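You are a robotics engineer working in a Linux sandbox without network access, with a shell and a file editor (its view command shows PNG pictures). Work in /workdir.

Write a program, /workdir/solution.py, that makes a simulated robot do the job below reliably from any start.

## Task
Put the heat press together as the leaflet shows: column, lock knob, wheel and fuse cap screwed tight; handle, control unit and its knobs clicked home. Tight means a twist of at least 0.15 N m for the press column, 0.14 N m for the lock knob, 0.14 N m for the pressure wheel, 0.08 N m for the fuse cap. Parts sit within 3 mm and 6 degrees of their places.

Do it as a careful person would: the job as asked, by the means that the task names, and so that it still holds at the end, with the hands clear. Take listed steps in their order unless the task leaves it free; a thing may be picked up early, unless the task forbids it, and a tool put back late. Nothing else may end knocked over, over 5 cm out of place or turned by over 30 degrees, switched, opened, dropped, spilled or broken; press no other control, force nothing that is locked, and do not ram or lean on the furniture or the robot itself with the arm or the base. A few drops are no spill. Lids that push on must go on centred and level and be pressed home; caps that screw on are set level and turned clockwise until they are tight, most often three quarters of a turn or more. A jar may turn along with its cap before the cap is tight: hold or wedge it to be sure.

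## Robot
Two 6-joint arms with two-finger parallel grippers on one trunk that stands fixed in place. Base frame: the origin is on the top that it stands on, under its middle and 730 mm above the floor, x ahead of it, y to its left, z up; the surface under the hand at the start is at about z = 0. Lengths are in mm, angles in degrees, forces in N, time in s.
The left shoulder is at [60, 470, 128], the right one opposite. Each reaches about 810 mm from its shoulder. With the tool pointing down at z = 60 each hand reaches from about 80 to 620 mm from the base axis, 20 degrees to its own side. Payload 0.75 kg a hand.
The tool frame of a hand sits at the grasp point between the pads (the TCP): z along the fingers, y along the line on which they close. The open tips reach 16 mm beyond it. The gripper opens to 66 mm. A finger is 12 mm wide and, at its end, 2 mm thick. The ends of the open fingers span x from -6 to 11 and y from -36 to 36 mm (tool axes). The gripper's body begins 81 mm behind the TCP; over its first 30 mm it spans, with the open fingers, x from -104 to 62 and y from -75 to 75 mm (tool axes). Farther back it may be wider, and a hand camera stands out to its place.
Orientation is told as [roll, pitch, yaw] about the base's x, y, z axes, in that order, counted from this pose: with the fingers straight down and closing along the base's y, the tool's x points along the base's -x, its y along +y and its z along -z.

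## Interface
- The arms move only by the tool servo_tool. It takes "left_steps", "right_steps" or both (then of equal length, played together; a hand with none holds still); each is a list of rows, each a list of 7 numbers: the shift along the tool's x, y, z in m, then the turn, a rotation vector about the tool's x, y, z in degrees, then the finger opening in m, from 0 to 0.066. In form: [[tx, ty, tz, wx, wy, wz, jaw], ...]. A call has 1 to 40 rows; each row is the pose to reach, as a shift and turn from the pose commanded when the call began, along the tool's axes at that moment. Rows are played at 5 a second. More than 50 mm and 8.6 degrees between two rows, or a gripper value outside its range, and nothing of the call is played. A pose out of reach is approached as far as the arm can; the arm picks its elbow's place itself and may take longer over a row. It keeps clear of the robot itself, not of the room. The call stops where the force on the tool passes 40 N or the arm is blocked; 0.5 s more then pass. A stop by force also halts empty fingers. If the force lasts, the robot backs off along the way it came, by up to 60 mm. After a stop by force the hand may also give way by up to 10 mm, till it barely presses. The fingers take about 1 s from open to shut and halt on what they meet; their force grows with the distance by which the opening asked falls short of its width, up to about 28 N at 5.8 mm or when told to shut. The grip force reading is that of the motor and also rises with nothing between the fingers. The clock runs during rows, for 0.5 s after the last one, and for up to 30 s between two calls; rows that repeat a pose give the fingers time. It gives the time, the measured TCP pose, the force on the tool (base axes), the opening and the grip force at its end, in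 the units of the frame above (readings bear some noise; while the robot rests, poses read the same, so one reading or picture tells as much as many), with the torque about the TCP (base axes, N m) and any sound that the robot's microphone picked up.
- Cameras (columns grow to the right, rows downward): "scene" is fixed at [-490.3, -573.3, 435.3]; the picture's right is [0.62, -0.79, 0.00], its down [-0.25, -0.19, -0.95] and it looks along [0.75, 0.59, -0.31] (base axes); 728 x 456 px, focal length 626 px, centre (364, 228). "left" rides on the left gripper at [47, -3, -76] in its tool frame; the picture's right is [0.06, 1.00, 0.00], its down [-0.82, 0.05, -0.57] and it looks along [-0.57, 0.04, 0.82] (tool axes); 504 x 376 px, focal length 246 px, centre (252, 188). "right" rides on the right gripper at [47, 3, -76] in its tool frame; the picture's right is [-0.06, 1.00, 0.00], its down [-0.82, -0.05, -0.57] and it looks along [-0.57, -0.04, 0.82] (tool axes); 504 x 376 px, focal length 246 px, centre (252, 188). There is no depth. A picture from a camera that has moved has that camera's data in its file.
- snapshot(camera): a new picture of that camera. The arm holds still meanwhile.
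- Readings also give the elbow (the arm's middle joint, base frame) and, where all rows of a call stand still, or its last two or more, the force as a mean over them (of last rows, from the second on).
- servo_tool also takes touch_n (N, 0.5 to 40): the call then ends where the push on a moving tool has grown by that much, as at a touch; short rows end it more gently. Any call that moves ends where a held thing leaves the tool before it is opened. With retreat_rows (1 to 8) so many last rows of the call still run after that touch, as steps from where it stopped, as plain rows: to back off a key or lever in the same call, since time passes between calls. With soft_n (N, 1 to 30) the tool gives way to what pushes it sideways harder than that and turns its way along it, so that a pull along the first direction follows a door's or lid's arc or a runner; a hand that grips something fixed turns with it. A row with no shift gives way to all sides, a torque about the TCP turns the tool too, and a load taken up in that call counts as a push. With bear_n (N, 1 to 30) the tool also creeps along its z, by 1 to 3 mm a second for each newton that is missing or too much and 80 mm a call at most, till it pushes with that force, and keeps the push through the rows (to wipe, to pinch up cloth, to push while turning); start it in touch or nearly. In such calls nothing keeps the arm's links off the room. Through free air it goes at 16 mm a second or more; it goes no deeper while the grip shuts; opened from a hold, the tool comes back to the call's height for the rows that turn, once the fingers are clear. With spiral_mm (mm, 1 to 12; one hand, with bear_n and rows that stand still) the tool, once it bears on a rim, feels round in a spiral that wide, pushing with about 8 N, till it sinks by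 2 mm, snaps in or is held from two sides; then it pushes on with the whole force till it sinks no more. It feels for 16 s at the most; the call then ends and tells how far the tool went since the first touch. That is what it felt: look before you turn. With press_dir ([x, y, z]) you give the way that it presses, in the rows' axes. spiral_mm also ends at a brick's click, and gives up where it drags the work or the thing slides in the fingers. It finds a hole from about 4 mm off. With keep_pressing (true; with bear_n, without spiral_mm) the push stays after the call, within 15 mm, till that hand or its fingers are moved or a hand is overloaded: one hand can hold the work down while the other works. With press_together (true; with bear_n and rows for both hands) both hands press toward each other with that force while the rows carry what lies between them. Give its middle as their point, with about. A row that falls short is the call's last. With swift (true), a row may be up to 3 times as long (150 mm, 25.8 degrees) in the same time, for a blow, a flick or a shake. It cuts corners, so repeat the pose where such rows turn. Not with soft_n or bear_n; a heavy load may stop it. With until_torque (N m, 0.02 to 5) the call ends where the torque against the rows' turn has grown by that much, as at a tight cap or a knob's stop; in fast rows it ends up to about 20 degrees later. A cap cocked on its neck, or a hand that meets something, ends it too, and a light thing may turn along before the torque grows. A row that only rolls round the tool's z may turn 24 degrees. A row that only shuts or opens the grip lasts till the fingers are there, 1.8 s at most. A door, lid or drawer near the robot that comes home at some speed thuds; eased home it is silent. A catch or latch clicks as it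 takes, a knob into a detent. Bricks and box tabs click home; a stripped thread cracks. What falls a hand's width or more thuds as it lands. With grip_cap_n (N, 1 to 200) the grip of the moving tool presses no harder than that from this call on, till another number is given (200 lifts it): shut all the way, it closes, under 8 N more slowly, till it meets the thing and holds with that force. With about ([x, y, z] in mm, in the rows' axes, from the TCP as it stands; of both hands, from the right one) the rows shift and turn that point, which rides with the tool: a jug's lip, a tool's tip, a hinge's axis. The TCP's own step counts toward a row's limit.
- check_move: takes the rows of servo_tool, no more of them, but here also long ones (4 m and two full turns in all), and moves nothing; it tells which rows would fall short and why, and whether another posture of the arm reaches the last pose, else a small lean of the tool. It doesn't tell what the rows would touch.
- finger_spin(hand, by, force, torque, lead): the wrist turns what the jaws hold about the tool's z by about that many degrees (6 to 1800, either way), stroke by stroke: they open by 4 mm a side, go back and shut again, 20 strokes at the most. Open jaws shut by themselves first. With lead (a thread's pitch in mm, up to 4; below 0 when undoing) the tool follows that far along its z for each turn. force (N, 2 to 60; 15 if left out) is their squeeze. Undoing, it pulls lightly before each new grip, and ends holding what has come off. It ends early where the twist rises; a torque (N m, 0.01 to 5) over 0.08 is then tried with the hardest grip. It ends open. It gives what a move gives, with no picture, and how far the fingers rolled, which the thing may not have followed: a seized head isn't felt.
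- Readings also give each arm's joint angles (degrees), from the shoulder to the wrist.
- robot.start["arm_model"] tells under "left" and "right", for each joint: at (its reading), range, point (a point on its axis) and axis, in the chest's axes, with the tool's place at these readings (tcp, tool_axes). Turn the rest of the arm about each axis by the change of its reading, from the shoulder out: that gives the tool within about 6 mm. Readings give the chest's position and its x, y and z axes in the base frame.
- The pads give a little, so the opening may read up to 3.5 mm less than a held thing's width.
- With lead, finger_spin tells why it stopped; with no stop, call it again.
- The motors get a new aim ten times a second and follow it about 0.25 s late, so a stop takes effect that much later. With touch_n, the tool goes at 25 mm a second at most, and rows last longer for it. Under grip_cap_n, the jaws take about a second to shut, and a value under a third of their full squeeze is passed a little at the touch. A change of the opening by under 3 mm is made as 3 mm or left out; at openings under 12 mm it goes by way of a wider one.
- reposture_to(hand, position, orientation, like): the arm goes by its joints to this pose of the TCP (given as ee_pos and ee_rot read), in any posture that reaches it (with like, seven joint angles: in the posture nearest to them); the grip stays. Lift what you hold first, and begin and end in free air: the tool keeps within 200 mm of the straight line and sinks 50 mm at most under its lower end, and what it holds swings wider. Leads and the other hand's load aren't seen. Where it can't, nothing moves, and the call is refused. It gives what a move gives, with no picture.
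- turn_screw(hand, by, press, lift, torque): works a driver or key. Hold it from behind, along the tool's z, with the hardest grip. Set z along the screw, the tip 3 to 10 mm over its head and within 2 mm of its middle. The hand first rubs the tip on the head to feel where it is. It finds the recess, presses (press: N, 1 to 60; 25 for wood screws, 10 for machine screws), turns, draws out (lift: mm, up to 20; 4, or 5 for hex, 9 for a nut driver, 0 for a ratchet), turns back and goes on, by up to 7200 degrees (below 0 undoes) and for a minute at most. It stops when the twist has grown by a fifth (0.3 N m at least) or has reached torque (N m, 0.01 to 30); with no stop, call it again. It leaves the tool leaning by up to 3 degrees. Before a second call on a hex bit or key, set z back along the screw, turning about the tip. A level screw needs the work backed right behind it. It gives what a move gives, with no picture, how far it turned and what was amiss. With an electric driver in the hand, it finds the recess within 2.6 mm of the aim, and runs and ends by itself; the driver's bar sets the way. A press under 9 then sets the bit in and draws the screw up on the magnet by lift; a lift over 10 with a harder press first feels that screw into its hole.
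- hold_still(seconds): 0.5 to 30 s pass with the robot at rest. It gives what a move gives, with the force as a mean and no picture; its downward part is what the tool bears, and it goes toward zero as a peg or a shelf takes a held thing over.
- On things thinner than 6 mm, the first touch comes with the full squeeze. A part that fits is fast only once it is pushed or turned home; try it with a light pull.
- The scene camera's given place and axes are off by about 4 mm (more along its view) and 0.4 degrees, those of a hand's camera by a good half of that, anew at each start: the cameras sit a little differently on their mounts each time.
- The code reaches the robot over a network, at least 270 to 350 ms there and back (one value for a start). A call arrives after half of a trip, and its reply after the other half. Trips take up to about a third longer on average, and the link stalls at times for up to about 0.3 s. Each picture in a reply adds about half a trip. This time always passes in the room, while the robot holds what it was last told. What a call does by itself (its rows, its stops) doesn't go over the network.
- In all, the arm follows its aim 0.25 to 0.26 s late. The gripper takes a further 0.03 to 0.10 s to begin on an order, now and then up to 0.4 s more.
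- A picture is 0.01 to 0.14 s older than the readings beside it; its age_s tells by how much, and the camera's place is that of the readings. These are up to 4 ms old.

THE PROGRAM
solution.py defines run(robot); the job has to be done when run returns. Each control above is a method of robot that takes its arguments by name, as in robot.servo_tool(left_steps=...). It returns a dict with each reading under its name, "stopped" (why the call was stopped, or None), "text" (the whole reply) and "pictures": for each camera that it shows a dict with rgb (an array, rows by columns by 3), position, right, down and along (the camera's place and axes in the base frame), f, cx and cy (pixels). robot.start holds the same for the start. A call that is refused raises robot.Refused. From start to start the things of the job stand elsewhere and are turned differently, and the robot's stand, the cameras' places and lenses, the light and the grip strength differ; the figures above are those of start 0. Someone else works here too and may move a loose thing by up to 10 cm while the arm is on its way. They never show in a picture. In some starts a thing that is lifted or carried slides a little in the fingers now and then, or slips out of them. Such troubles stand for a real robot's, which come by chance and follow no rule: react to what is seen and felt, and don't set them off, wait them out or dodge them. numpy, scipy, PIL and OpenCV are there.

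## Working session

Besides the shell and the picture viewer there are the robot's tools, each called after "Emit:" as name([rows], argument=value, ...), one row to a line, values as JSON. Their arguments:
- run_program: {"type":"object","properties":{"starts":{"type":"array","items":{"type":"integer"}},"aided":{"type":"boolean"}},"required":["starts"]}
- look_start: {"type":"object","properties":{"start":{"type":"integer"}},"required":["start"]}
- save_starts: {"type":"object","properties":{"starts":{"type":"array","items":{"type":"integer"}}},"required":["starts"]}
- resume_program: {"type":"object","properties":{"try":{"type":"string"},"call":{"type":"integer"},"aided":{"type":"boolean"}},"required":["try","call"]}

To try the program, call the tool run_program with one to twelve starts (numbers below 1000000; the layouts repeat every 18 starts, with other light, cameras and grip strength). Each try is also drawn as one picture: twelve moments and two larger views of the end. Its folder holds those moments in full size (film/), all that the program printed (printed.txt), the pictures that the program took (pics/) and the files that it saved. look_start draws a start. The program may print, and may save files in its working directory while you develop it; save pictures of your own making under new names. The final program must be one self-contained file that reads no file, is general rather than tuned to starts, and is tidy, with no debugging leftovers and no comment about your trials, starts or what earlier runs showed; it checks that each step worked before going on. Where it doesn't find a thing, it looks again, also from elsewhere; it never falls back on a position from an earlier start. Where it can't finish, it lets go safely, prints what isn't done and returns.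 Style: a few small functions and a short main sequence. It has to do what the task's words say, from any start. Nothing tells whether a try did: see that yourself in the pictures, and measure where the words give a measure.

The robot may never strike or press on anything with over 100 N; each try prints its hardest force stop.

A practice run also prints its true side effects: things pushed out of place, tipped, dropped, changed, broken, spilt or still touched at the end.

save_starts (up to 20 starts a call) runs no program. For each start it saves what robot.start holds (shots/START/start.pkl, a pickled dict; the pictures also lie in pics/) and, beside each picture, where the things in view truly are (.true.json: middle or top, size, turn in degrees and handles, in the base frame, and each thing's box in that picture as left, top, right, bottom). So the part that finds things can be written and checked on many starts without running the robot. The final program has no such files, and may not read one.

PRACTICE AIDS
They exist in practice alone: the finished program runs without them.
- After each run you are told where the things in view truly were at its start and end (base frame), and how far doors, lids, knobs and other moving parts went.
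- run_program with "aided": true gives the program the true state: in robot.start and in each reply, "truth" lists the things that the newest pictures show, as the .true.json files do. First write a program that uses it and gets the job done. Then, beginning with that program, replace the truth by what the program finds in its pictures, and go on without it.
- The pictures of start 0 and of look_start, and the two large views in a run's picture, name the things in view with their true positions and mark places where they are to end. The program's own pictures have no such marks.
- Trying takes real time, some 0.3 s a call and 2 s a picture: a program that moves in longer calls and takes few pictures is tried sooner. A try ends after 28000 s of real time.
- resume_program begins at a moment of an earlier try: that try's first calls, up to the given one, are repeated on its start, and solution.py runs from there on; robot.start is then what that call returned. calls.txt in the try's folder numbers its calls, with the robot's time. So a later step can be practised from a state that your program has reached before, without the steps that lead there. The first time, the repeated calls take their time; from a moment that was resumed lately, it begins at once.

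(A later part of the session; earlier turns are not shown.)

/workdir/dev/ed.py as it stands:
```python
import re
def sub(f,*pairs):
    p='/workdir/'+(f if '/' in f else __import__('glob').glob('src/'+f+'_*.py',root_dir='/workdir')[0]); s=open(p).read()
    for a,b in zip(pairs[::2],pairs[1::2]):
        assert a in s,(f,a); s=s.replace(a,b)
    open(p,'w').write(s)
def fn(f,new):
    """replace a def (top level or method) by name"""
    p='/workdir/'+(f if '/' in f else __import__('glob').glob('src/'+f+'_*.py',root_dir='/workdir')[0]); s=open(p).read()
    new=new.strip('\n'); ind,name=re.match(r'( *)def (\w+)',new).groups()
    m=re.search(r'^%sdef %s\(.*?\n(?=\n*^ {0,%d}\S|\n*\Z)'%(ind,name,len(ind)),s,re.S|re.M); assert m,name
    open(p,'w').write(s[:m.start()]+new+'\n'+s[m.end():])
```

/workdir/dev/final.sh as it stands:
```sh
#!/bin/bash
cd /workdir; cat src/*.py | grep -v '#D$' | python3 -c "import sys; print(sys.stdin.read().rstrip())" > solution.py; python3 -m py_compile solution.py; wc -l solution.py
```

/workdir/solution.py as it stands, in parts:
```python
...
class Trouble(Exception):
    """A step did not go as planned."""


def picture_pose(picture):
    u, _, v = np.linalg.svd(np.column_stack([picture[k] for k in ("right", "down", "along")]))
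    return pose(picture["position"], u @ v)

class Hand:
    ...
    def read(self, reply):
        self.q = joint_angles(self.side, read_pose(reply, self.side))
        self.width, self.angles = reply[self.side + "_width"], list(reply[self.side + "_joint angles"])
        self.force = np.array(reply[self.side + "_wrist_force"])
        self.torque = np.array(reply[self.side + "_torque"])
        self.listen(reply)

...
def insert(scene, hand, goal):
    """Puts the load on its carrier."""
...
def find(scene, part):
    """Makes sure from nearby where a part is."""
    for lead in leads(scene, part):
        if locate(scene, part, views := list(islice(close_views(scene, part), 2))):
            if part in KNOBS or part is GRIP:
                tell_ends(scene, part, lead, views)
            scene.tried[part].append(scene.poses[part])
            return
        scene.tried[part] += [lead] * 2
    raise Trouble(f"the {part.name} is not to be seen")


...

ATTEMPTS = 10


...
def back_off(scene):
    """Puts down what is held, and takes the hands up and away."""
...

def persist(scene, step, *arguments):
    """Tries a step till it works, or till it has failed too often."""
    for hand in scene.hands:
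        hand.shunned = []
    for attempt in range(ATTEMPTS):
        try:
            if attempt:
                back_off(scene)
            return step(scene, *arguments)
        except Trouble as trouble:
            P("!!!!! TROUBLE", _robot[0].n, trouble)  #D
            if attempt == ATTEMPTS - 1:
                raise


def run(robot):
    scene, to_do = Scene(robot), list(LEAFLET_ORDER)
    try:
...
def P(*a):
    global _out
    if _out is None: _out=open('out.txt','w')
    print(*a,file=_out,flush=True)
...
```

```bash
cd /workdir; for f in runs/061_*/out.txt; do echo "== $f"; sed -n '/^LAY/,$p' $f | grep -E 'LAY|#####|TROUBLE|locate control|CHECKPOINT|OK|GAVE|heard|seated|width|Error|File|at grasp|dipped|PROPPED' | cut -c1-190 | head -36; done
```

```text
== runs/061_start2019/out.txt
LAY 125.52512685684108 (130.0 0.0 0.0) yaw 90.0 tilt 0.0
   at grasp [ 1.56 -0.94  1.75  0.46  0.65 -0.25]
   width 55.7
   width 55.7
   dipped to -0.1/-4.0 [-0.09  0.62 -0.31]
== CHECKPOINT laid call 84
 88 locate control unit: 0.07 s0.18 q0.37 (158 2) L-177 | 0.07 s0.18 q0.37 (148 2) L-177 | 0.07 s0.18 q0.36 (158 2) L3
 113 locate control unit: 0.12 s0.31 q0.39 (156 0) L-0 | 0.12 s0.31 q0.37 (156 0) L180 | 0.11 s0.31 q0.37 (148 0) L180
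 113 locate control unit: 0.12 s0.31 q0.39 (156 0) L-0 | 0.12 s0.31 q0.37 (156 0) L180 | 0.11 s0.31 q0.37 (148 0) L180
   PROPPED (132.4 2.7 45.5) yaw 89.9 tilt 87.5
 117 locate control unit: 0.10 s0.35 q0.28 (160 2) L0 | 0.08 s0.25 q0.32 (154 0) L180 | 0.07 s0.18 q0.39 (200 0) L-0
 117 locate control unit: 0.14 s0.31 q0.45 (154 1) L-179 | 0.12 s0.31 q0.39 (160 1) L-1 | 0.12 s0.31 q0.38 (158 0) L-0
 121 locate control unit: 0.10 s0.35 q0.29 (199 6) U94 | 0.10 s0.35 q0.28 (193 -1) U94 | 0.10 s0.35 q0.28 (195 -0) U94
 121 locate control unit: 0.14 s0.31 q0.46 (154 1) L-179 | 0.12 s0.31 q0.39 (160 1) L-1 | 0.12 s0.31 q0.38 (158 0) L-0
   PROPPED (131.4 2.4 47.5) yaw 90.6 tilt 89.0
 125 locate control unit: 0.09 s0.35 q0.26 (160 3) L0 | 0.07 s0.19 q0.38 (200 2) L-0 | 0.07 s0.24 q0.29 (154 0) L180
 151 locate control unit: 0.22 s0.34 q0.64 (156 0) L180 | 0.21 s0.33 q0.63 (148 0) L-177 | 0.19 s0.34 q0.57 (156 0) L-0
 157 locate control unit: 0.11 s0.25 q0.44 (148 0) L3 | 0.11 s0.24 q0.45 (158 0) L3 | 0.10 s0.35 q0.29 (147 30) L-179
##### control unit right cost 234 lean 90 [ 100.   -165.     16.94]
   at grasp [-0.11 -1.96  3.56 -0.06  0.65  0.2 ]
   width 45.9
   width 45.9
   dipped to -0.4/-4.0 [-0.4  -0.3  -0.55]
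 297 locate control unit: 0.41 s0.48 q0.87 (102 -160) U-30 | 0.23 s0.48 q0.48 (102 -160) U150 | 0.15 s0.28 q0.54 (102 -164) L60
##### control unit right cost 40 lean 10 True
   at grasp [-0.66  0.16  1.25  0.76 -0.3  -0.11]
   width 55.7
   width 55.7
   dipped to 1.0/0.5 [-0.44  1.27  0.68]
   [334 servo_tool t=715.0] heard: snap
   seated? True [ 0.16  0.33 -0.31 -0.14 -0.26  0.1 ] control unit [329.0, 46.0, 42.0] yaw -86.0 tilt 0 z [13.0, 70.0] TRUE miss [0.5 0.1 0. ]
OK
== runs/061_start2022/out.txt
LAY 128.76539729393372 (115.0 135.0 0.0) yaw -150.0 tilt 0.0
   at grasp [-0.35  0.45 -0.54 -0.08 -0.01  0.03]
   width 55.6
   width 55.6
   dipped to -0.8/-4.0 [-0.34  0.84 -0.95]
== CHECKPOINT laid call 85
 89 locate control unit: 0.16 s0.23 q0.69 (144 90) L-60 | 0.15 s0.22 q0.68 (140 98) L-60 | 0.11 s0.22 q0.50 (144 90) L-58
##### control unit left cost 234 lean 90 [145.    75.    16.94]
   at grasp [-1.21  0.93  0.88 -0.64 -0.24 -0.07]
   width 45.5
   width 45.5
   dipped to -1.8/-4.0 [-0.44  0.44 -1.86]
 191 locate control unit: 0.26 s0.33 q0.79 (150 74) U60 | 0.14 s0.33 q0.44 (150 74) U-120 | 0.03 s0.35 q0.09 (130 84) U-120
##### control unit left cost 8 lean 0 True
   at grasp [-0.28  0.32 -0.51 -0.08 -0.2   0.34]
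   width 55.6
   width 55.6
   dipped to 0.8/0.5 [-0.62  0.86  0.71]
   [225 servo_tool t=428.9] heard: snap
   seated? True [-0.11  0.61  0.03  0.36 -0.16  0.01] control unit [312.0, 36.0, 42.0] yaw -96.0 tilt 0 z [13.0, 70.0] TRUE miss [0.2 1.1 0. ]
OK
== runs/061_start2025/out.txt
LAY 123.02936180638882 (100.0 120.0 0.0) yaw 60.0 tilt 0.0
   at grasp [ 0.15 -0.57 -0.27  0.2   0.18 -0.21]
   width 55.4
   width 55.4
   dipped to 0.4/-4.0 [0.07 0.91 0.23]
== CHECKPOINT laid call 82
 86 locate control unit: 0.12 s0.21 q0.57 (144 96) L-30 | 0.11 s0.21 q0.51 (136 102) L-30 | 0.08 s0.21 q0.40 (145 96) L-29
##### control unit left cost 235 lean 90 [100.   195.    16.94]
   at grasp [-0.43  0.15  0.02 -0.56 -0.3   0.04]
   width 45.6
   width 45.6
   dipped to -1.2/-4.0 [-0.8   0.77 -1.3 ]
 180 locate control unit: 0.34 s0.39 q0.86 (104 194) U-120 | 0.18 s0.39 q0.46 (104 194) U60 | 0.08 s0.19 q0.45 (100 194) L-30
##### control unit left cost 20 lean 0 True
   at grasp [ 0.01 -0.37  0.86  0.5   0.34 -0.42]
   width 55.4
   width 55.4
   dipped to 0.3/0.5 [-0.15  0.64  0.2 ]
   [215 servo_tool t=407.9] heard: snap
   seated? True [ 0.03  0.71  0.33  0.47 -0.27  0.04] control unit [333.0, -12.0, 42.0] yaw -93.0 tilt 0 z [13.0, 70.0] TRUE miss [ 1.1 -0.   0. ]
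OK
== runs/061_start2028/out.txt
LAY 127.1987165798167 (100.0 -75.0 0.0) yaw -120.0 tilt 0.0
   at grasp [-0.64 -0.46  1.23  0.05 -0.22 -0.13]
   width 55.5
   width 55.5
   dipped to -0.1/-4.0 [-0.56  0.68 -0.13]
== CHECKPOINT laid call 90
 94 locate control unit: 0.05 s0.19 q0.27 (116 -84) L156 | 0.05 s0.19 q0.27 (116 -84) L-24 | 0.05 s0.19 q0.25 (108 -82) L156
 120 locate control unit: 0.06 s0.21 q0.27 (108 -80) L150 | 0.05 s0.21 q0.26 (116 -86) L-30 | 0.05 s0.21 q0.25 (116 -86) L150
 120 locate control unit: 0.06 s0.21 q0.27 (108 -80) L150 | 0.05 s0.21 q0.26 (116 -86) L-30 | 0.05 s0.21 q0.25 (116 -86) L150
 124 locate control unit: 0.10 s0.35 q0.28 (108 -80) L150 | 0.06 s0.19 q0.33 (110 -82) L150 | 0.05 s0.19 q0.27 (121 -88) L150
 124 locate control unit: 0.06 s0.21 q0.27 (108 -80) L150 | 0.05 s0.21 q0.25 (116 -86) L-30 | 0.05 s0.21 q0.25 (116 -86) L150
 128 locate control unit: 0.10 s0.35 q0.28 (108 -80) L150 | 0.07 s0.19 q0.39 (144 -100) L156 | 0.06 s0.19 q0.31 (152 -104) L-24
 128 locate control unit: 0.06 s0.21 q0.27 (116 -86) L-30 | 0.06 s0.21 q0.26 (108 -80) L150 | 0.05 s0.21 q0.25 (116 -86) L150
 132 locate control unit: 0.09 s0.35 q0.26 (116 -86) L-30 | 0.07 s0.19 q0.37 (140 -100) L150 | 0.07 s0.19 q0.35 (148 -104) L150
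 158 locate control unit: 0.14 s0.30 q0.48 (116 -86) L-30 | 0.13 s0.30 q0.44 (108 -80) L-30 | 0.13 s0.30 q0.44 (116 -86) L150
 162 locate control unit: 0.11 s0.35 q0.32 (116 -85) L-29 | 0.07 s0.23 q0.32 (116 -86) L-27 | 0.06 s0.23 q0.26 (108 -78) L151
 162 locate control unit: 0.15 s0.31 q0.48 (116 -86) L-30 | 0.14 s0.31 q0.47 (108 -80) L150 | 0.13 s0.31 q0.43 (116 -86) L150
 166 locate control unit: 0.07 s0.35 q0.21 (148 -122) L-30 | 0.05 s0.18 q0.26 (148 -110) L150 | 0.05 s0.18 q0.26 (148 -110) L-30
 166 locate control unit: 0.15 s0.31 q0.49 (116 -86) L-30 | 0.14 s0.31 q0.47 (108 -80) L150 | 0.13 s0.31 q0.43 (116 -86) L150
 170 locate control unit: 0.08 s0.35 q0.22 (148 -122) L-30 | 0.05 s0.18 q0.27 (140 -106) L150 | 0.05 s0.35 q0.14 (149 -104) U-122
 196 locate control unit: 0.02 s0.35 q0.04 (140 -76) U-122 | 0.01 s0.35 q0.04 (123 -104) U-120 | 0.01 s0.35 q0.03 (162 -91) U-121
 196 locate control unit: 0.02 s0.35 q0.04 (140 -76) U-122 | 0.01 s0.35 q0.04 (123 -104) U-120 | 0.01 s0.35 q0.03 (162 -91) U-121
 196 locate control unit: 0.02 s0.35 q0.04 (140 -76) U-122 | 0.01 s0.35 q0.04 (123 -104) U-120 | 0.01 s0.35 q0.03 (162 -91) U-121
 196 locate control unit: 0.02 s0.35 q0.04 (140 -76) U-122 | 0.01 s0.35 q0.04 (123 -104) U-120 | 0.01 s0.35 q0.03 (162 -91) U-121
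!!!!! TROUBLE 196 the control unit is not to be seen
 224 locate control unit: 0.06 s0.20 q0.27 (116 -86) L-30 | 0.06 s0.20 q0.27 (116 -86) L150 | 0.05 s0.20 q0.25 (106 -80) L-30
 224 locate control unit: 0.06 s0.20 q0.27 (116 -86) L-30 | 0.06 s0.20 q0.27 (116 -86) L150 | 0.05 s0.20 q0.25 (106 -80) L-30
 228 locate control unit: 0.11 s0.35 q0.30 (116 -86) L-30 | 0.06 s0.18 q0.34 (146 -104) L153 | 0.06 s0.25 q0.24 (142 -100) U-117
 228 locate control unit: 0.06 s0.20 q0.28 (116 -86) L-30 | 0.05 s0.20 q0.27 (116 -86) L150 | 0.05 s0.20 q0.25 (106 -80) L-30
 232 locate control unit: 0.10 s0.35 q0.28 (116 -86) L-30 | 0.07 s0.18 q0.38 (140 -100) L150 | 0.06 s0.26 q0.24 (142 -100) U-117
 232 locate control unit: 0.06 s0.20 q0.28 (116 -86) L-30 | 0.05 s0.20 q0.27 (116 -86) L150 | 0.05 s0.20 q0.27 (106 -80) L-30
 236 locate control unit: 0.10 s0.35 q0.29 (116 -86) L-30 | 0.07 s0.19 q0.37 (146 -102) L153 | 0.06 s0.27 q0.23 (142 -100) U-117
 262 locate control unit: 0.15 s0.31 q0.48 (106 -89) L151 | 0.15 s0.31 q0.48 (106 -86) L151 | 0.14 s0.31 q0.45 (109 -83) L151
   PROPPED (130.5 -102.6 46.2) yaw -120.4 tilt 97.2
 266 locate control unit: 0.14 s0.35 q0.41 (106 -88) L151 | 0.06 s0.18 q0.35 (143 -103) L151 | 0.06 s0.19 q0.32 (110 -84) L150
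 266 locate control unit: 0.15 s0.30 q0.49 (106 -88) L151 | 0.14 s0.30 q0.49 (106 -89) L151 | 0.14 s0.30 q0.45 (106 -90) L151
== runs/061_start2029/out.txt
LAY 122.05808101787362 (130.0 -75.0 0.0) yaw 90.0 tilt 0.0
   at grasp [-0.1   0.05 -0.03  0.28  0.39  0.01]
   width 55.4
   width 55.4
   dipped to -0.4/-4.0 [ 0.26 -0.54 -0.48]
== CHECKPOINT laid call 81
 85 locate control unit: 0.10 s0.27 q0.38 (154 -75) L-180 | 0.10 s0.27 q0.38 (151 -77) L-179 | 0.10 s0.27 q0.38 (155 -75) L179
 111 locate control unit: 0.23 s0.35 q0.64 (165 -75) L1 | 0.23 s0.35 q0.64 (166 -76) L1 | 0.21 s0.35 q0.59 (156 -75) L-179
   PROPPED (138.3 -75.7 26.5) yaw 90.6 tilt 70.2
 115 locate control unit: 0.25 s0.35 q0.70 (165 -75) L1 | 0.14 s0.31 q0.45 (156 -76) L-0 | 0.13 s0.30 q0.44 (146 -76) L-0
##### control unit right cost 292 lean 90 [130.   -75.    16.94]
   at grasp [-0.31  0.57  0.57  0.2   0.31 -0.83]
   width 45.4
   width 45.4
   dipped to -0.0/-4.0 [ 0.14  0.08 -0.12]
 316 locate control unit: 0.39 s0.45 q0.86 (136 -78) U-90 | 0.22 s0.45 q0.49 (136 -78) U90 | 0.10 s0.19 q0.50 (136 -80) L-0
##### control unit right cost 108 lean 20 True
   at grasp [-0.31  0.11  0.15  0.03 -0.16 -0.08]
   width 55.4
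   width 55.4
   dipped to 0.9/0.5 [-0.66  0.1   0.83]
   [355 servo_tool t=529.0] heard: snap / stopped in row 4 (right hand): the force on the tool passed its limit at 40 N (the readings are from after the stop); the commanded pose is now the 
   seated? True [-0.06  0.26 -0.52  0.08  0.2  -0.09] control unit [424.0, 45.0, 42.0] yaw -8.0 tilt 0 z [13.0, 70.0] TRUE miss [-0.4 -0.2  0. ]
OK
== runs/061_start2032/out.txt
LAY 120.28219595143003 (100.0 -180.0 0.0) yaw -30.0 tilt 0.0
   at grasp [-0.68 -0.08  0.1   0.39  0.29 -0.11]
   width 55.4
   width 55.4
   dipped to -1.4/-4.0 [ 0.02 -1.28 -1.44]
== CHECKPOINT laid call 84
 88 locate control unit: 0.10 s0.18 q0.58 (126 -140) L60 | 0.06 s0.18 q0.35 (126 -140) L-120 | 0.05 s0.18 q0.26 (124 -140) L-120
##### control unit right cost 233 lean 90 [ 280.   -255.     21.82]
   at grasp [-0.78 -0.83  0.52  0.91 -0.33  0.02]
   width 45.6
   width 45.6
   dipped to -1.2/-4.0 [-0.43 -0.73 -1.38]
 177 locate control unit: 0.47 s0.51 q0.92 (282 -250) U150 | 0.26 s0.51 q0.50 (282 -250) U-30 | 0.08 s0.24 q0.35 (278 -258) L-117
##### control unit right cost 6 lean 0 True
   at grasp [ 0.25  0.39  1.62  0.58  0.53 -0.24]
   width 55.4
   width 55.4
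   dipped to 0.6/0.5 [ 0.85 -0.07  0.59]
   [213 servo_tool t=417.7] heard: snap
   seated? True [-0.1   0.9   0.09  0.8  -0.01  0.02] control unit [206.0, -35.0, 42.0] yaw -155.0 tilt 0 z [13.0, 70.0] TRUE miss [0.5 1.2 0. ]
OK
```

```bash
cd /workdir
python3 - <<'E'
import sys; sys.path.insert(0,'dev')
from ed import *
sub('e','''    """A step did not go as planned."""
''','''    """A step did not go as planned."""


class Missing(Trouble):
    """A search of the whole table did not turn up a part."""
''')
sub('i','''    raise Trouble(f"the {part.name} is not to be seen")
''','''    raise Missing(f"the {part.name} is not to be seen")
''')
sub('j','''ATTEMPTS = 10
''','''ATTEMPTS, SEARCHES = 10, 3
''')
fn('j','''
def persist(scene, step, *arguments):
    """Tries a step till it works, or till it has failed too often."""
    troubles = []
    for hand in scene.hands:
        hand.shunned = []
    while True:
        try:
            if troubles:
                back_off(scene)
            return step(scene, *arguments)
        except Trouble as trouble:
            P("!!!!! TROUBLE", _robot[0].n, trouble)  #D
            troubles.append(type(trouble))
            if len(troubles) == ATTEMPTS or troubles.count(Missing) == SEARCHES:
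                raise
''')
E
dev/final.sh; cp solution.py dev/final_v5.py; diff dev/final_v4.py solution.py; echo "leftovers: $(grep -c -E '#D|truth|open\(|\bP\(' solution.py)"; awk 'length>120' solution.py | wc -l
python3 - <<'E'
import sys,importlib.util,builtins,dis,types
spec=importlib.util.spec_from_file_location('s','/workdir/solution.py'); s=importlib.util.module_from_spec(spec); sys.modules['s']=s; spec.loader.exec_module(s)
def walk(c):
    for i in dis.get_instructions(c):
        if i.opname=='LOAD_GLOBAL' and not hasattr(s,i.argval) and not hasattr(builtins,i.argval): print('UNDEFINED',c.co_name,i.argval)
    for k in c.co_consts:
        if isinstance(k,types.CodeType): walk(k)
walk(compile(open('/workdir/solution.py').read(),'s','exec'))
sc=types.SimpleNamespace(hands=[])
for exc in (s.Trouble,s.Missing):
    n=[0]
    def step(scene):
        n[0]+=1; raise exc('x')
    try: s.persist(sc,step)
    except s.Trouble: print(exc.__name__,n)
print(s.persist(sc,lambda scene:'fine'))
E
```

```text
1927 solution.py
217a218,219
>         flanks = self.corners[np.abs(self.corners[:, 1]) > .4 * self.size[1]]
>         self.thickness = flanks[:, 2].max() if self.long else self.size[2]
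228c230
<         return self.size[2] if abs(grasp[1, 2]) > .5 else self.width
---
>         return self.thickness if abs(grasp[1, 2]) > .5 else self.width
558a561,564
> class Missing(Trouble):
>     """A search of the whole table did not turn up a part."""
> 
> 
1083a1090,1098
> def endwise_grasps(part):
>     """Likewise with the fingers on its foot and its top: a small part at its middle, a long one at a flank."""
>     for x in (90, -90) if part.size.max() < 50 else ():
>         yield pose(PAD_POINT) @ turn(x=x) @ pose(-part.top / 2), 60
>     for side, spin, lean in product((1, -1) if part.long else (), (0, 180), range(-45, 46, 15)):
>         flank = shift(0, side * (part.size[1] / 2 - 10), part.thickness / 2) @ turn(x=-90 * side)
>         yield inverse(flank @ turn(z=spin) @ turn(y=-lean) @ TOOL_DOWN @ pose(-PAD_POINT)), 60
> 
> 
1107d1121
<     endwise = [(pose(PAD_POINT) @ turn(x=x) @ pose(-part.top / 2), 60) for x in (90, -90) if part.size.max() < 50]
1121c1135
<             for hand in scene.hands for each in (*grasps(part, range(-140, 141, 10)), *endwise)]
---
>             for hand in scene.hands for each in (*grasps(part, range(-140, 141, 10)), *endwise_grasps(part))]
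1156a1171,1177
> def tipped_places(relief, part, frame):
>     """Poses at which a part that is on its flank stands on an edge, so as to fall on its foot when let go."""
>     tipped = turn(x=38 * np.sign(frame[2, 1]))
>     for place in resting_places(relief, part, np.eye(4)):
>         yield place @ shift(z=-apply(tipped, part.corners)[:, 2].min()) @ tipped
> 
> 
1168a1190,1192
>     if best.cost > BLOCKED and part.long and abs(scene.poses[part][2, 1]) > .6:
>         for place in tipped_places(relief, part, scene.poses[part]):
>             best = min(best, link(takes, stances(scene, relief, part, place), 1))
1257a1282,1286
> def way_up(tool):
>     """The steepest direction along the faces of the fingers."""
>     return unit(UP - tool[2, 1] * tool[:3, 1])
> 
> 
1273c1302
<     to_tool, back = inverse(scene.poses[part]) @ tool, unit(UP - tool[2, 1] * tool[:3, 1])
---
>     to_tool, back = inverse(scene.poses[part]) @ tool, way_up(tool)
1400c1429
<     hand.line(shift(z=headroom(part, scene.poses[part])) @ hand.tool, pace=15)
---
>     hand.line(pose(headroom(part, scene.poses[part]) * way_up(hand.tool)) @ hand.tool, pace=15)
1439c1468
<     hand.jaw, hand.clicks, twists = part.opening(grasp), 0, [0.]
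---
>     hand.jaw, twists = part.opening(grasp), [0.]
1459c1488
<                 if hand.clicks < 0:
---
>                 if part.carrier.pressed:        # the strokes may have worked it loose
1795c1824
<     raise Trouble(f"the {part.name} is not to be seen")
---
>     raise Missing(f"the {part.name} is not to be seen")
1800c1829
< ATTEMPTS = 10
---
> ATTEMPTS, SEARCHES = 10, 3
1871a1901
>     troubles = []
1874c1904
<     for attempt in range(ATTEMPTS):
---
>     while True:
1876c1906
<             if attempt:
---
>             if troubles:
1880c1910,1911
<             if attempt == ATTEMPTS - 1:
---
>             troubles.append(type(trouble))
>             if len(troubles) == ATTEMPTS or troubles.count(Missing) == SEARCHES:
leftovers: 0
1
Trouble [10]
Missing [3]
fine
```

```bash
cd /workdir; cmp solution.py dev/final_v5.py && echo same; wc solution.py; python -c "import ast;ast.parse(open('solution.py').read())"; ls runs | tail -3
```

```text
same
 1927 11878 94534 solution.py
061_start2028
061_start2029
061_start2032
```

Emit:
run_program(starts=[132,133,134,135,136,137,138,139,140,141])

```text
start 132: the program ran to its end; ended at 2462 s after 1119 calls; force stops 2, the hardest at 43 N; side effects: none; picture: runs/062_start132/film.png
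truly, at the start (base frame, mm): heat press base middle [330.0, 112.0, 25.0], turned -96.0 degrees; lower platen middle [265.0, 425.0, 15.0], turned 15.0 degrees; silicone pad middle [320.0, 335.0, 11.0], turned -4.0 degrees; heater head middle [400.0, 442.0, 54.0], turned -90.0 degrees; coil spring middle [50.0, 328.0, 13.0], turned 47.0 degrees; press arm middle [475.0, 417.0, 18.0], turned 0.0 degrees; fuse middle [385.0, -285.0, 21.0], turned -90.0 degrees; press column middle [465.0, 298.0, 73.0], turned -90.0 degrees; lock knob middle [52.0, -92.0, 12.0], turned -155.0 degrees; pressure wheel middle [264.0, -93.0, 17.0], turned 34.0 degrees; handle rod middle [460.0, -285.0, 48.0], turned -90.0 degrees; handle grip middle [124.0, -290.0, 13.0], turned -98.0 degrees; control unit middle [425.0, -125.0, 34.0], turned -90.0 degrees; heat knob middle [331.0, -108.0, 13.0], turned 50.0 degrees; time knob middle [369.0, -180.0, 13.0], turned -19.0 degrees; fuse cap middle [488.0, -369.0, 7.0], turned -140.0 degrees
truly, at the end (base frame, mm): heat press base middle [330.0, 112.0, 25.0], turned -96.0 degrees; lower platen middle [290.0, 157.0, 50.0], turned -96.0 degrees; silicone pad middle [290.0, 156.0, 62.0], turned -95.0 degrees; heater head middle [290.0, 156.0, 117.0], turned -98.0 degrees; coil spring middle [290.0, 156.0, 111.0], turned 114.0 degrees; spacer tube middle [399.0, 145.0, 85.0], turned 68.0 degrees; press arm middle [344.0, 151.0, 137.0], turned -96.0 degrees; press column middle [399.0, 145.0, 99.0], turned -110.0 degrees; lock knob middle [399.0, 145.0, 162.0], turned 106.0 degrees; pressure wheel middle [290.0, 156.0, 162.0], turned 70.0 degrees; handle rod middle [344.0, 151.0, 175.0], turned -171.0 degrees; handle grip middle [344.0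, 151.0, 220.0], turned -111.0 degrees; control unit middle [312.0, 36.0, 42.0], turned -96.0 degrees; heat knob middle [276.0, 40.0, 68.0], turned -16.0 degrees; time knob middle [314.0, 36.0, 68.0], turned 4.0 degrees; fuse cap middle [349.0, 32.0, 66.0], turned -146.0 degrees

start 133: the program ran to its end; ended at 2674 s after 1259 calls; force stops 1, the hardest at 40 N; side effects: none; picture: runs/062_start133/film.png
truly, at the start (base frame, mm): heat press base middle [316.0, 32.0, 25.0], turned -166.0 degrees; lower platen middle [232.0, 392.0, 15.0], turned -90.0 degrees; silicone pad middle [315.0, 392.0, 11.0], turned -90.0 degrees; heater head middle [400.0, 392.0, 54.0], turned -90.0 degrees; coil spring middle [309.0, 279.0, 18.0], turned 153.0 degrees; spacer tube middle [58.0, 282.0, 40.0], turned 2.0 degrees; press arm middle [475.0, 367.0, 18.0], turned 0.0 degrees; fuse middle [385.0, -335.0, 21.0], turned -90.0 degrees; press column middle [465.0, 248.0, 73.0], turned -90.0 degrees; lock knob middle [112.0, -114.0, 12.0], turned -2.0 degrees; pressure wheel middle [83.0, -247.0, 12.0], turned 125.0 degrees; handle rod middle [460.0, -335.0, 48.0], turned -90.0 degrees; handle grip middle [231.0, -272.0, 18.0], turned -41.0 degrees; control unit middle [425.0, -175.0, 34.0], turned -90.0 degrees; heat knob middle [315.0, -170.0, 13.0], turned -90.0 degrees; time knob middle [330.0, -235.0, 13.0], turned -139.0 degrees
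truly, at the end (base frame, mm): heat press base middle [316.0, 32.0, 25.0], turned -166.0 degrees; lower platen middle [344.0, 86.0, 50.0], turned 15.0 degrees; silicone pad middle [344.0, 85.0, 62.0], turned 15.0 degrees; heater head middle [344.0, 85.0, 117.0], turned -166.0 degrees; coil spring middle [344.0, 85.0, 111.0], turned 138.0 degrees; spacer tube middle [371.0, -21.0, 85.0], turned -163.0 degrees; press arm middle [358.0, 32.0, 137.0], turned -166.0 degrees; lock knob middle [371.0, -21.0, 162.0], turned -35.0 degrees; pressure wheel middle [344.0, 85.0, 162.0], turned -71.0 degrees; handle rod middle [358.0, 32.0, 175.0], turned -46.0 degrees; handle grip middle [358.0, 33.0, 220.0], turned -103.0 degrees; control unit middle [238.0, 23.0, 42.0], turned -166.0 degrees; heat knob middle [229.0, 58.0, 68.0], turned -78.0 degrees; time knob middle [239.0, 21.0, 68.0], turned -107.0 degrees; fuse cap middle [248.0, -14.0, 66.0], turned -60.0 degrees; platen tray middle [350.0, 340.0, 10.0], turned -90.0 degrees

start 134: the program ran to its end; ended at 2651 s after 1280 calls; force stops 2, the hardest at 42 N; side effects: none; picture: runs/062_start134/film.png
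truly, at the start (base frame, mm): heat press base middle [348.0, 76.0, 25.0], turned -96.0 degrees; lower platen middle [232.0, 442.0, 15.0], turned -90.0 degrees; silicone pad middle [315.0, 442.0, 11.0], turned -90.0 degrees; heater head middle [400.0, 442.0, 54.0], turned -90.0 degrees; coil spring middle [127.0, 290.0, 13.0], turned -40.0 degrees; spacer tube middle [239.0, 290.0, 45.0], turned 20.0 degrees; press arm middle [475.0, 417.0, 18.0], turned 0.0 degrees; fuse middle [385.0, -285.0, 21.0], turned -90.0 degrees; press column middle [465.0, 298.0, 73.0], turned -90.0 degrees; lock knob middle [210.0, -150.0, 17.0], turned -93.0 degrees; pressure wheel middle [144.0, -221.0, 12.0], turned 151.0 degrees; handle rod middle [460.0, -285.0, 48.0], turned -90.0 degrees; handle grip middle [216.0, -100.0, 18.0], turned 102.0 degrees; control unit middle [425.0, -125.0, 34.0], turned -90.0 degrees; heat knob middle [281.0, -86.0, 13.0], turned -137.0 degrees; time knob middle [342.0, -257.0, 13.0], turned 121.0 degrees
truly, at the end (base frame, mm): heat press base middle [348.0, 76.0, 25.0], turned -96.0 degrees; lower platen middle [308.0, 120.0, 50.0], turned -95.0 degrees; silicone pad middle [308.0, 120.0, 62.0], turned -95.0 degrees; heater head middle [307.0, 120.0, 117.0], turned -95.0 degrees; coil spring middle [307.0, 120.0, 111.0], turned 1.0 degrees; spacer tube middle [417.0, 110.0, 85.0], turned 16.0 degrees; press arm middle [362.0, 115.0, 137.0], turned -95.0 degrees; press column middle [417.0, 110.0, 99.0], turned -109.0 degrees; lock knob middle [417.0, 110.0, 162.0], turned 76.0 degrees; pressure wheel middle [307.0, 120.0, 162.0], turned 174.0 degrees; handle rod middle [362.0, 115.0, 175.0], turned 54.0 degrees; handle grip middle [361.0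, 115.0, 220.0], turned -79.0 degrees; control unit middle [331.0, -1.0, 42.0], turned -95.0 degrees; heat knob middle [295.0, 3.0, 68.0], turned 142.0 degrees; time knob middle [333.0, -1.0, 68.0], turned 115.0 degrees; fuse cap middle [369.0, -4.0, 66.0], turned -91.0 degrees

start 135: the program ran to its end; ended at 2726 s after 1292 calls; force stops 1, the hardest at 40 N; side effects: none; picture: runs/062_start135/film.png
truly, at the start (base frame, mm): heat press base middle [346.0, 66.0, 25.0], turned -93.0 degrees; lower platen middle [232.0, 392.0, 15.0], turned -90.0 degrees; silicone pad middle [315.0, 392.0, 11.0], turned -90.0 degrees; heater head middle [403.0, 362.0, 54.0], turned -87.0 degrees; coil spring middle [245.0, 300.0, 18.0], turned -143.0 degrees; spacer tube middle [130.0, 322.0, 40.0], turned 145.0 degrees; press arm middle [475.0, 367.0, 18.0], turned 0.0 degrees; fuse middle [385.0, -335.0, 21.0], turned -90.0 degrees; press column middle [465.0, 248.0, 73.0], turned -90.0 degrees; lock knob middle [270.0, -229.0, 17.0], turned 8.0 degrees; handle rod middle [460.0, -335.0, 48.0], turned -90.0 degrees; control unit middle [425.0, -175.0, 34.0], turned -90.0 degrees; heat knob middle [474.0, -86.0, 8.0], turned -93.0 degrees; time knob middle [318.0, -281.0, 13.0], turned 56.0 degrees; fuse cap middle [376.0, -420.0, 7.0], turned -117.0 degrees; control tray middle [350.0, -250.0, 13.0], turned -90.0 degrees
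truly, at the end (base frame, mm): heat press base middle [346.0, 66.0, 25.0], turned -93.0 degrees; lower platen middle [303.0, 108.0, 50.0], turned -92.0 degrees; silicone pad middle [304.0, 107.0, 62.0], turned 88.0 degrees; heater head middle [303.0, 107.0, 117.0], turned -94.0 degrees; coil spring middle [303.0, 107.0, 111.0], turned -130.0 degrees; spacer tube middle [413.0, 103.0, 85.0], turned -35.0 degrees; press arm middle [358.0, 105.0, 137.0], turned -92.0 degrees; press column middle [413.0, 103.0, 99.0], turned -106.0 degrees; lock knob middle [413.0, 103.0, 162.0], turned 16.0 degrees; pressure wheel middle [303.0, 107.0, 162.0], turned -14.0 degrees; handle rod middle [358.0, 105.0, 175.0], turned 158.0 degrees; handle grip middle [357.0, 105.0, 220.0], turned 169.0 degrees; control unit middle [333.0, -11.0, 42.0], turned -93.0 degrees; heat knob middle [297.0, -10.0, 68.0], turned -175.0 degrees; time knob middle [335.0, -12.0, 68.0], turned 39.0 degrees; fuse cap middle [371.0, -13.0, 66.0], turned -149.0 degrees

start 136: the program ran to its end; ended at 3067 s after 1699 calls; force stops 2, the hardest at 45 N; side effects: none; picture: runs/062_start136/film.png
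truly, at the start (base frame, mm): heat press base middle [366.0, 57.0, 25.0], turned 99.0 degrees; lower platen middle [232.0, 392.0, 15.0], turned -90.0 degrees; silicone pad middle [315.0, 392.0, 11.0], turned -90.0 degrees; heater head middle [400.0, 392.0, 54.0], turned -90.0 degrees; coil spring middle [313.0, 309.0, 18.0], turned 6.0 degrees; spacer tube middle [284.0, 248.0, 45.0], turned 10.0 degrees; press arm middle [475.0, 367.0, 18.0], turned 0.0 degrees; fuse middle [376.0, -327.0, 21.0], turned -90.0 degrees; press column middle [465.0, 248.0, 73.0], turned -90.0 degrees; lock knob middle [80.0, -140.0, 12.0], turned -31.0 degrees; pressure wheel middle [235.0, -129.0, 17.0], turned 107.0 degrees; handle rod middle [451.0, -327.0, 48.0], turned -90.0 degrees; handle grip middle [219.0, -244.0, 18.0], turned 8.0 degrees; control unit middle [415.0, -167.0, 34.0], turned -90.0 degrees; heat knob middle [305.0, -163.0, 13.0], turned -90.0 degrees; fuse cap middle [302.0, -322.0, 12.0], turned 128.0 degrees
truly, at the end (base frame, mm): heat press base middle [366.0, 57.0, 25.0], turned 99.0 degrees; lower platen middle [417.0, 25.0, 50.0], turned 100.0 degrees; silicone pad middle [416.0, 25.0, 62.0], turned 100.0 degrees; heater head middle [417.0, 23.0, 117.0], turned 98.0 degrees; coil spring middle [417.0, 23.0, 111.0], turned -14.0 degrees; spacer tube middle [308.0, 7.0, 85.0], turned 18.0 degrees; press arm middle [362.0, 15.0, 137.0], turned 98.0 degrees; press column middle [308.0, 7.0, 99.0], turned -127.0 degrees; lock knob middle [308.0, 7.0, 162.0], turned -69.0 degrees; pressure wheel middle [417.0, 23.0, 162.0], turned -35.0 degrees; handle rod middle [362.0, 15.0, 175.0], turned -51.0 degrees; handle grip middle [363.0, 15.0, 220.0],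 turned -148.0 degrees; control unit middle [364.0, 136.0, 42.0], turned 99.0 degrees; heat knob middle [399.0, 141.0, 68.0], turned -47.0 degrees; time knob middle [362.0, 135.0, 68.0], turned -93.0 degrees; fuse cap middle [326.0, 130.0, 66.0], turned -70.0 degrees

start 137: the program ran to its end; ended at 2705 s after 1315 calls; force stops 3, the hardest at 44 N; side effects: none; picture: runs/062_start137/film.png
truly, at the start (base frame, mm): heat press base middle [357.0, 31.0, 25.0], turned 6.0 degrees; lower platen middle [219.0, 404.0, 15.0], turned -91.0 degrees; silicone pad middle [302.0, 403.0, 11.0], turned -91.0 degrees; heater head middle [373.0, 354.0, 54.0], turned -99.0 degrees; coil spring middle [230.0, 306.0, 18.0], turned 12.0 degrees; spacer tube middle [211.0, 249.0, 45.0], turned -15.0 degrees; press arm middle [461.0, 375.0, 18.0], turned -1.0 degrees; fuse middle [385.0, -335.0, 21.0], turned -90.0 degrees; press column middle [449.0, 256.0, 73.0], turned -91.0 degrees; lock knob middle [101.0, -138.0, 12.0], turned -175.0 degrees; pressure wheel middle [111.0, -332.0, 12.0], turned -168.0 degrees; handle rod middle [460.0, -335.0, 48.0], turned -90.0 degrees; control unit middle [425.0, -175.0, 34.0], turned -90.0 degrees; heat knob middle [342.0, -136.0, 13.0], turned 152.0 degrees; time knob middle [232.0, -410.0, 8.0], turned -179.0 degrees; fuse cap middle [375.0, -270.0, 12.0], turned -145.0 degrees
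truly, at the end (base frame, mm): heat press base middle [357.0, 31.0, 25.0], turned 6.0 degrees; lower platen middle [322.0, -18.0, 50.0], turned -173.0 degrees; silicone pad middle [322.0, -18.0, 62.0], turned 8.0 degrees; heater head middle [322.0, -19.0, 117.0], turned -174.0 degrees; coil spring middle [322.0, -20.0, 111.0], turned 1.0 degrees; spacer tube middle [310.0, 91.0, 85.0], turned -11.0 degrees; press arm middle [316.0, 36.0, 137.0], turned 6.0 degrees; press column middle [310.0, 91.0, 99.0], turned -112.0 degrees; lock knob middle [310.0, 91.0, 162.0], turned 23.0 degrees; pressure wheel middle [322.0, -19.0, 162.0], turned -57.0 degrees; handle rod middle [316.0, 36.0, 175.0], turned -54.0 degrees; handle grip middle [316.0, 35.0, 220.0], turned -143.0 degrees; control unit middle [436.0, 30.0, 42.0], turned 6.0 degrees; heat knob middle [440.0, -6.0, 68.0], turned -65.0 degrees; time knob middle [436.0, 32.0, 68.0], turned 8.0 degrees; fuse cap middle [431.0, 67.0, 66.0], turned 71.0 degrees

start 138: the program ran to its end; ended at 2809 s after 1307 calls; force stops 3, the hardest at 44 N; side effects: none; picture: runs/062_start138/film.png
truly, at the start (base frame, mm): heat press base middle [299.0, 4.0, 25.0], turned 165.0 degrees; lower platen middle [232.0, 342.0, 15.0], turned -90.0 degrees; silicone pad middle [315.0, 342.0, 11.0], turned -90.0 degrees; heater head middle [400.0, 342.0, 54.0], turned -90.0 degrees; coil spring middle [112.0, 215.0, 13.0], turned 47.0 degrees; spacer tube middle [303.0, 214.0, 45.0], turned 42.0 degrees; press arm middle [475.0, 317.0, 18.0], turned 0.0 degrees; fuse middle [385.0, -385.0, 21.0], turned -90.0 degrees; press column middle [465.0, 198.0, 73.0], turned -90.0 degrees; lock knob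 middle [228.0, -263.0, 17.0], turned -113.0 degrees; pressure wheel middle [28.0, -268.0, 12.0], turned -76.0 degrees; handle rod middle [460.0, -385.0, 48.0], turned -90.0 degrees; handle grip middle [238.0, -366.0, 18.0], turned 132.0 degrees; control unit middle [425.0, -225.0, 34.0], turned -90.0 degrees; heat knob middle [315.0, -220.0, 13.0], turned -90.0 degrees; time knob middle [365.0, -345.0, 13.0], turned 63.0 degrees
truly, at the end (base frame, mm): heat press base middle [299.0, 4.0, 25.0], turned 165.0 degrees; lower platen middle [350.0, 37.0, 50.0], turned -15.0 degrees; silicone pad middle [350.0, 36.0, 62.0], turned -15.0 degrees; heater head middle [351.0, 36.0, 117.0], turned 164.0 degrees; coil spring middle [351.0, 36.0, 111.0], turned 91.0 degrees; spacer tube middle [322.0, -69.0, 85.0], turned 41.0 degrees; press arm middle [336.0, -16.0, 137.0], turned 165.0 degrees; lock knob middle [322.0, -69.0, 162.0], turned -100.0 degrees; pressure wheel middle [351.0, 36.0, 162.0], turned 102.0 degrees; handle rod middle [336.0, -16.0, 175.0], turned -45.0 degrees; handle grip middle [336.0, -16.0, 220.0], turned -146.0 degrees; control unit middle [227.0, 33.0, 42.0], turned 165.0 degrees; heat knob middle [236.0, 68.0, 68.0], turned -59.0 degrees; time knob middle [226.0, 31.0, 68.0], turned 51.0 degrees; fuse cap middle [217.0, -3.0, 66.0], turned 31.0 degrees; control tray middle [349.0, -300.0, 13.0], turned -90.0 degrees

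start 139: the program ran to its end; ended at 2897 s after 1401 calls; force stops 2, the hardest at 44 N; side effects: none; picture: runs/062_start139/film.png
truly, at the start (base frame, mm): heat press base middle [348.0, 66.0, 25.0], turned -8.0 degrees; lower platen middle [227.0, 407.0, 15.0], turned -91.0 degrees; silicone pad middle [310.0, 406.0, 11.0], turned -91.0 degrees; heater head middle [395.0, 404.0, 54.0], turned -91.0 degrees; coil spring middle [48.0, 232.0, 13.0], turned 5.0 degrees; spacer tube middle [317.0, 312.0, 45.0], turned -168.0 degrees; press arm middle [470.0, 377.0, 18.0], turned -1.0 degrees; fuse middle [385.0, -335.0, 21.0], turned -90.0 degrees; press column middle [457.0, 259.0, 73.0], turned -91.0 degrees; lock knob middle [59.0, -129.0, 12.0], turned -115.0 degrees; pressure wheel middle [83.0, -280.0, 12.0], turned -80.0 degrees; handle rod middle [460.0, -335.0, 48.0], turned -90.0 degrees; handle grip middle [255.0, -177.0, 18.0], turned -145.0 degrees; control unit middle [425.0, -175.0, 34.0], turned -90.0 degrees; heat knob middle [322.0, -150.0, 13.0], turned 5.0 degrees; time knob middle [334.0, -295.0, 13.0], turned 119.0 degrees
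truly, at the end (base frame, mm): heat press base middle [348.0, 66.0, 25.0], turned -8.0 degrees; lower platen middle [302.0, 27.0, 50.0], turned -8.0 degrees; silicone pad middle [302.0, 26.0, 62.0], turned -8.0 degrees; heater head middle [301.0, 26.0, 117.0], turned 173.0 degrees; coil spring middle [301.0, 26.0, 111.0], turned 77.0 degrees; spacer tube middle [318.0, 135.0, 85.0], turned -176.0 degrees; press arm middle [310.0, 81.0, 137.0], turned -8.0 degrees; lock knob middle [318.0, 136.0, 162.0], turned 130.0 degrees; pressure wheel middle [301.0, 26.0, 162.0], turned 128.0 degrees; handle rod middle [310.0, 81.0, 175.0], turned -38.0 degrees; handle grip middle [310.0, 80.0, 220.0], turned -107.0 degrees; control unit middle [424.0, 44.0, 42.0], turned -8.0 degrees; heat knob middle [419.0, 9.0, 68.0], turned 28.0 degrees; time knob middle [424.0, 46.0, 68.0], turned -11.0 degrees; fuse cap middle [429.0, 82.0, 66.0], turned -50.0 degrees; platen tray middle [344.0, 353.0, 10.0], turned -91.0 degrees

start 140: the program ran to its end; ended at 2638 s after 1174 calls; force stops 1, the hardest at 40 N; side effects: none; picture: runs/062_start140/film.png
truly, at the start (base frame, mm): heat press base middle [327.0, 22.0, 25.0], turned 3.0 degrees; silicone pad middle [317.0, 381.0, 11.0], turned 96.0 degrees; heater head middle [400.0, 392.0, 54.0], turned -90.0 degrees; coil spring middle [261.0, 227.0, 18.0], turned -74.0 degrees; spacer tube middle [173.0, 203.0, 40.0], turned 45.0 degrees; press arm middle [475.0, 367.0, 18.0], turned 0.0 degrees; press column middle [465.0, 248.0, 73.0], turned -90.0 degrees; lock knob middle [164.0, -132.0, 12.0], turned -176.0 degrees; pressure wheel middle [245.0, -251.0, 17.0], turned 89.0 degrees; handle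 rod middle [460.0, -335.0, 48.0], turned -90.0 degrees; handle grip middle [47.0, -214.0, 13.0], turned -14.0 degrees; control unit middle [425.0, -175.0, 34.0], turned -90.0 degrees; heat knob middle [305.0, -137.0, 13.0], turned 96.0 degrees; time knob middle [458.0, -419.0, 8.0], turned -126.0 degrees; platen tray middle [350.0, 340.0, 10.0], turned -90.0 degrees; heat press leaflet middle [615.0, 45.0, 133.0], turned -90.0 degrees
truly, at the end (base frame, mm): heat press base middle [327.0, 22.0, 25.0], turned 3.0 degrees; lower platen middle [290.0, -25.0, 50.0], turned 4.0 degrees; silicone pad middle [290.0, -25.0, 62.0], turned -176.0 degrees; heater head middle [290.0, -25.0, 117.0], turned -177.0 degrees; coil spring middle [290.0, -25.0, 111.0], turned -27.0 degrees; spacer tube middle [284.0, 85.0, 85.0], turned 62.0 degrees; press arm middle [287.0, 30.0, 137.0], turned 3.0 degrees; lock knob middle [284.0, 85.0, 162.0], turned -142.0 degrees; pressure wheel middle [290.0, -25.0, 162.0], turned 78.0 degrees; handle rod middle [287.0, 30.0, 175.0], turned -41.0 degrees; handle grip middle [287.0, 29.0, 220.0], turned -121.0 degrees; control unit middle [406.0, 16.0, 42.0], turned 3.0 degrees; heat knob middle [408.0, -20.0, 68.0], turned -119.0 degrees; time knob middle [406.0, 18.0, 68.0], turned 118.0 degrees; fuse cap middle [404.0, 54.0, 66.0], turned 4.0 degrees; platen tray middle [350.0, 340.0, 10.0], turned -90.0 degrees

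start 141: the program ran to its end; ended at 2940 s after 1454 calls; force stops 2, the hardest at 43 N; side effects: none; picture: runs/062_start141/film.png
truly, at the start (base frame, mm): heat press base middle [351.0, -70.0, 25.0], turned -86.0 degrees; lower platen middle [28.0, 206.0, 10.0], turned 65.0 degrees; silicone pad middle [315.0, 292.0, 11.0], turned -90.0 degrees; heater head middle [400.0, 292.0, 54.0], turned -90.0 degrees; coil spring middle [237.0, 319.0, 18.0], turned 13.0 degrees; spacer tube middle [298.0, 174.0, 45.0], turned -33.0 degrees; press arm middle [475.0, 267.0, 18.0], turned 0.0 degrees; fuse middle [385.0, -435.0, 21.0], turned -90.0 degrees; press column middle [465.0, 148.0, 73.0], turned -90.0 degrees; lock knob middle [124.0, -329.0, 12.0], turned 179.0 degrees; pressure wheel middle [12.0, -336.0, 12.0], turned 101.0 degrees; handle rod middle [460.0, -435.0, 48.0], turned -90.0 degrees; handle grip middle [69.0, -225.0, 13.0], turned -168.0 degrees; control unit middle [425.0, -275.0, 34.0], turned -90.0 degrees; heat knob middle [315.0, -270.0, 13.0], turned -90.0 degrees; time knob middle [270.0, -513.0, 8.0], turned 127.0 degrees
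truly, at the end (base frame, mm): heat press base middle [351.0, -71.0, 25.0], turned -86.0 degrees; lower platen middle [303.0, -34.0, 50.0], turned 94.0 degrees; silicone pad middle [304.0, -33.0, 62.0], turned -86.0 degrees; heater head middle [304.0, -35.0, 117.0], turned -86.0 degrees; coil spring middle [303.0, -35.0, 111.0], turned 3.0 degrees; spacer tube middle [413.0, -26.0, 85.0], turned -42.0 degrees; press arm middle [359.0, -31.0, 137.0], turned -86.0 degrees; fuse middle [384.0, -147.0, 51.0], turned -71.0 degrees; press column middle [413.0, -26.0, 99.0], turned -114.0 degrees; lock knob middle [413.0, -26.0, 162.0], turned -22.0 degrees; pressure wheel middle [304.0, -35.0, 162.0], turned -134.0 degrees; handle rod middle [358.0, -31.0, 175.0], turned -39.0 degrees; handle grip middle [358.0, -31.0, 220.0], turned -169.0 degrees; control unit middle [347.0, -149.0, 42.0], turned -86.0 degrees; heat knob middle [311.0, -152.0, 68.0], turned -101.0 degrees; time knob middle [349.0, -149.0, 68.0], turned 100.0 degrees
```

```bash
cd /workdir; cmp solution.py dev/final_v5.py && echo same; for s in 132 133 134 135 136 137 138 139 140 141; do echo "=== $s"; cat runs/062_start$s/printed.txt | tail -30; done
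```

```text
same
=== 132
=== 133
=== 134
=== 135
=== 136
=== 137
=== 138
=== 139
=== 140
=== 141
```

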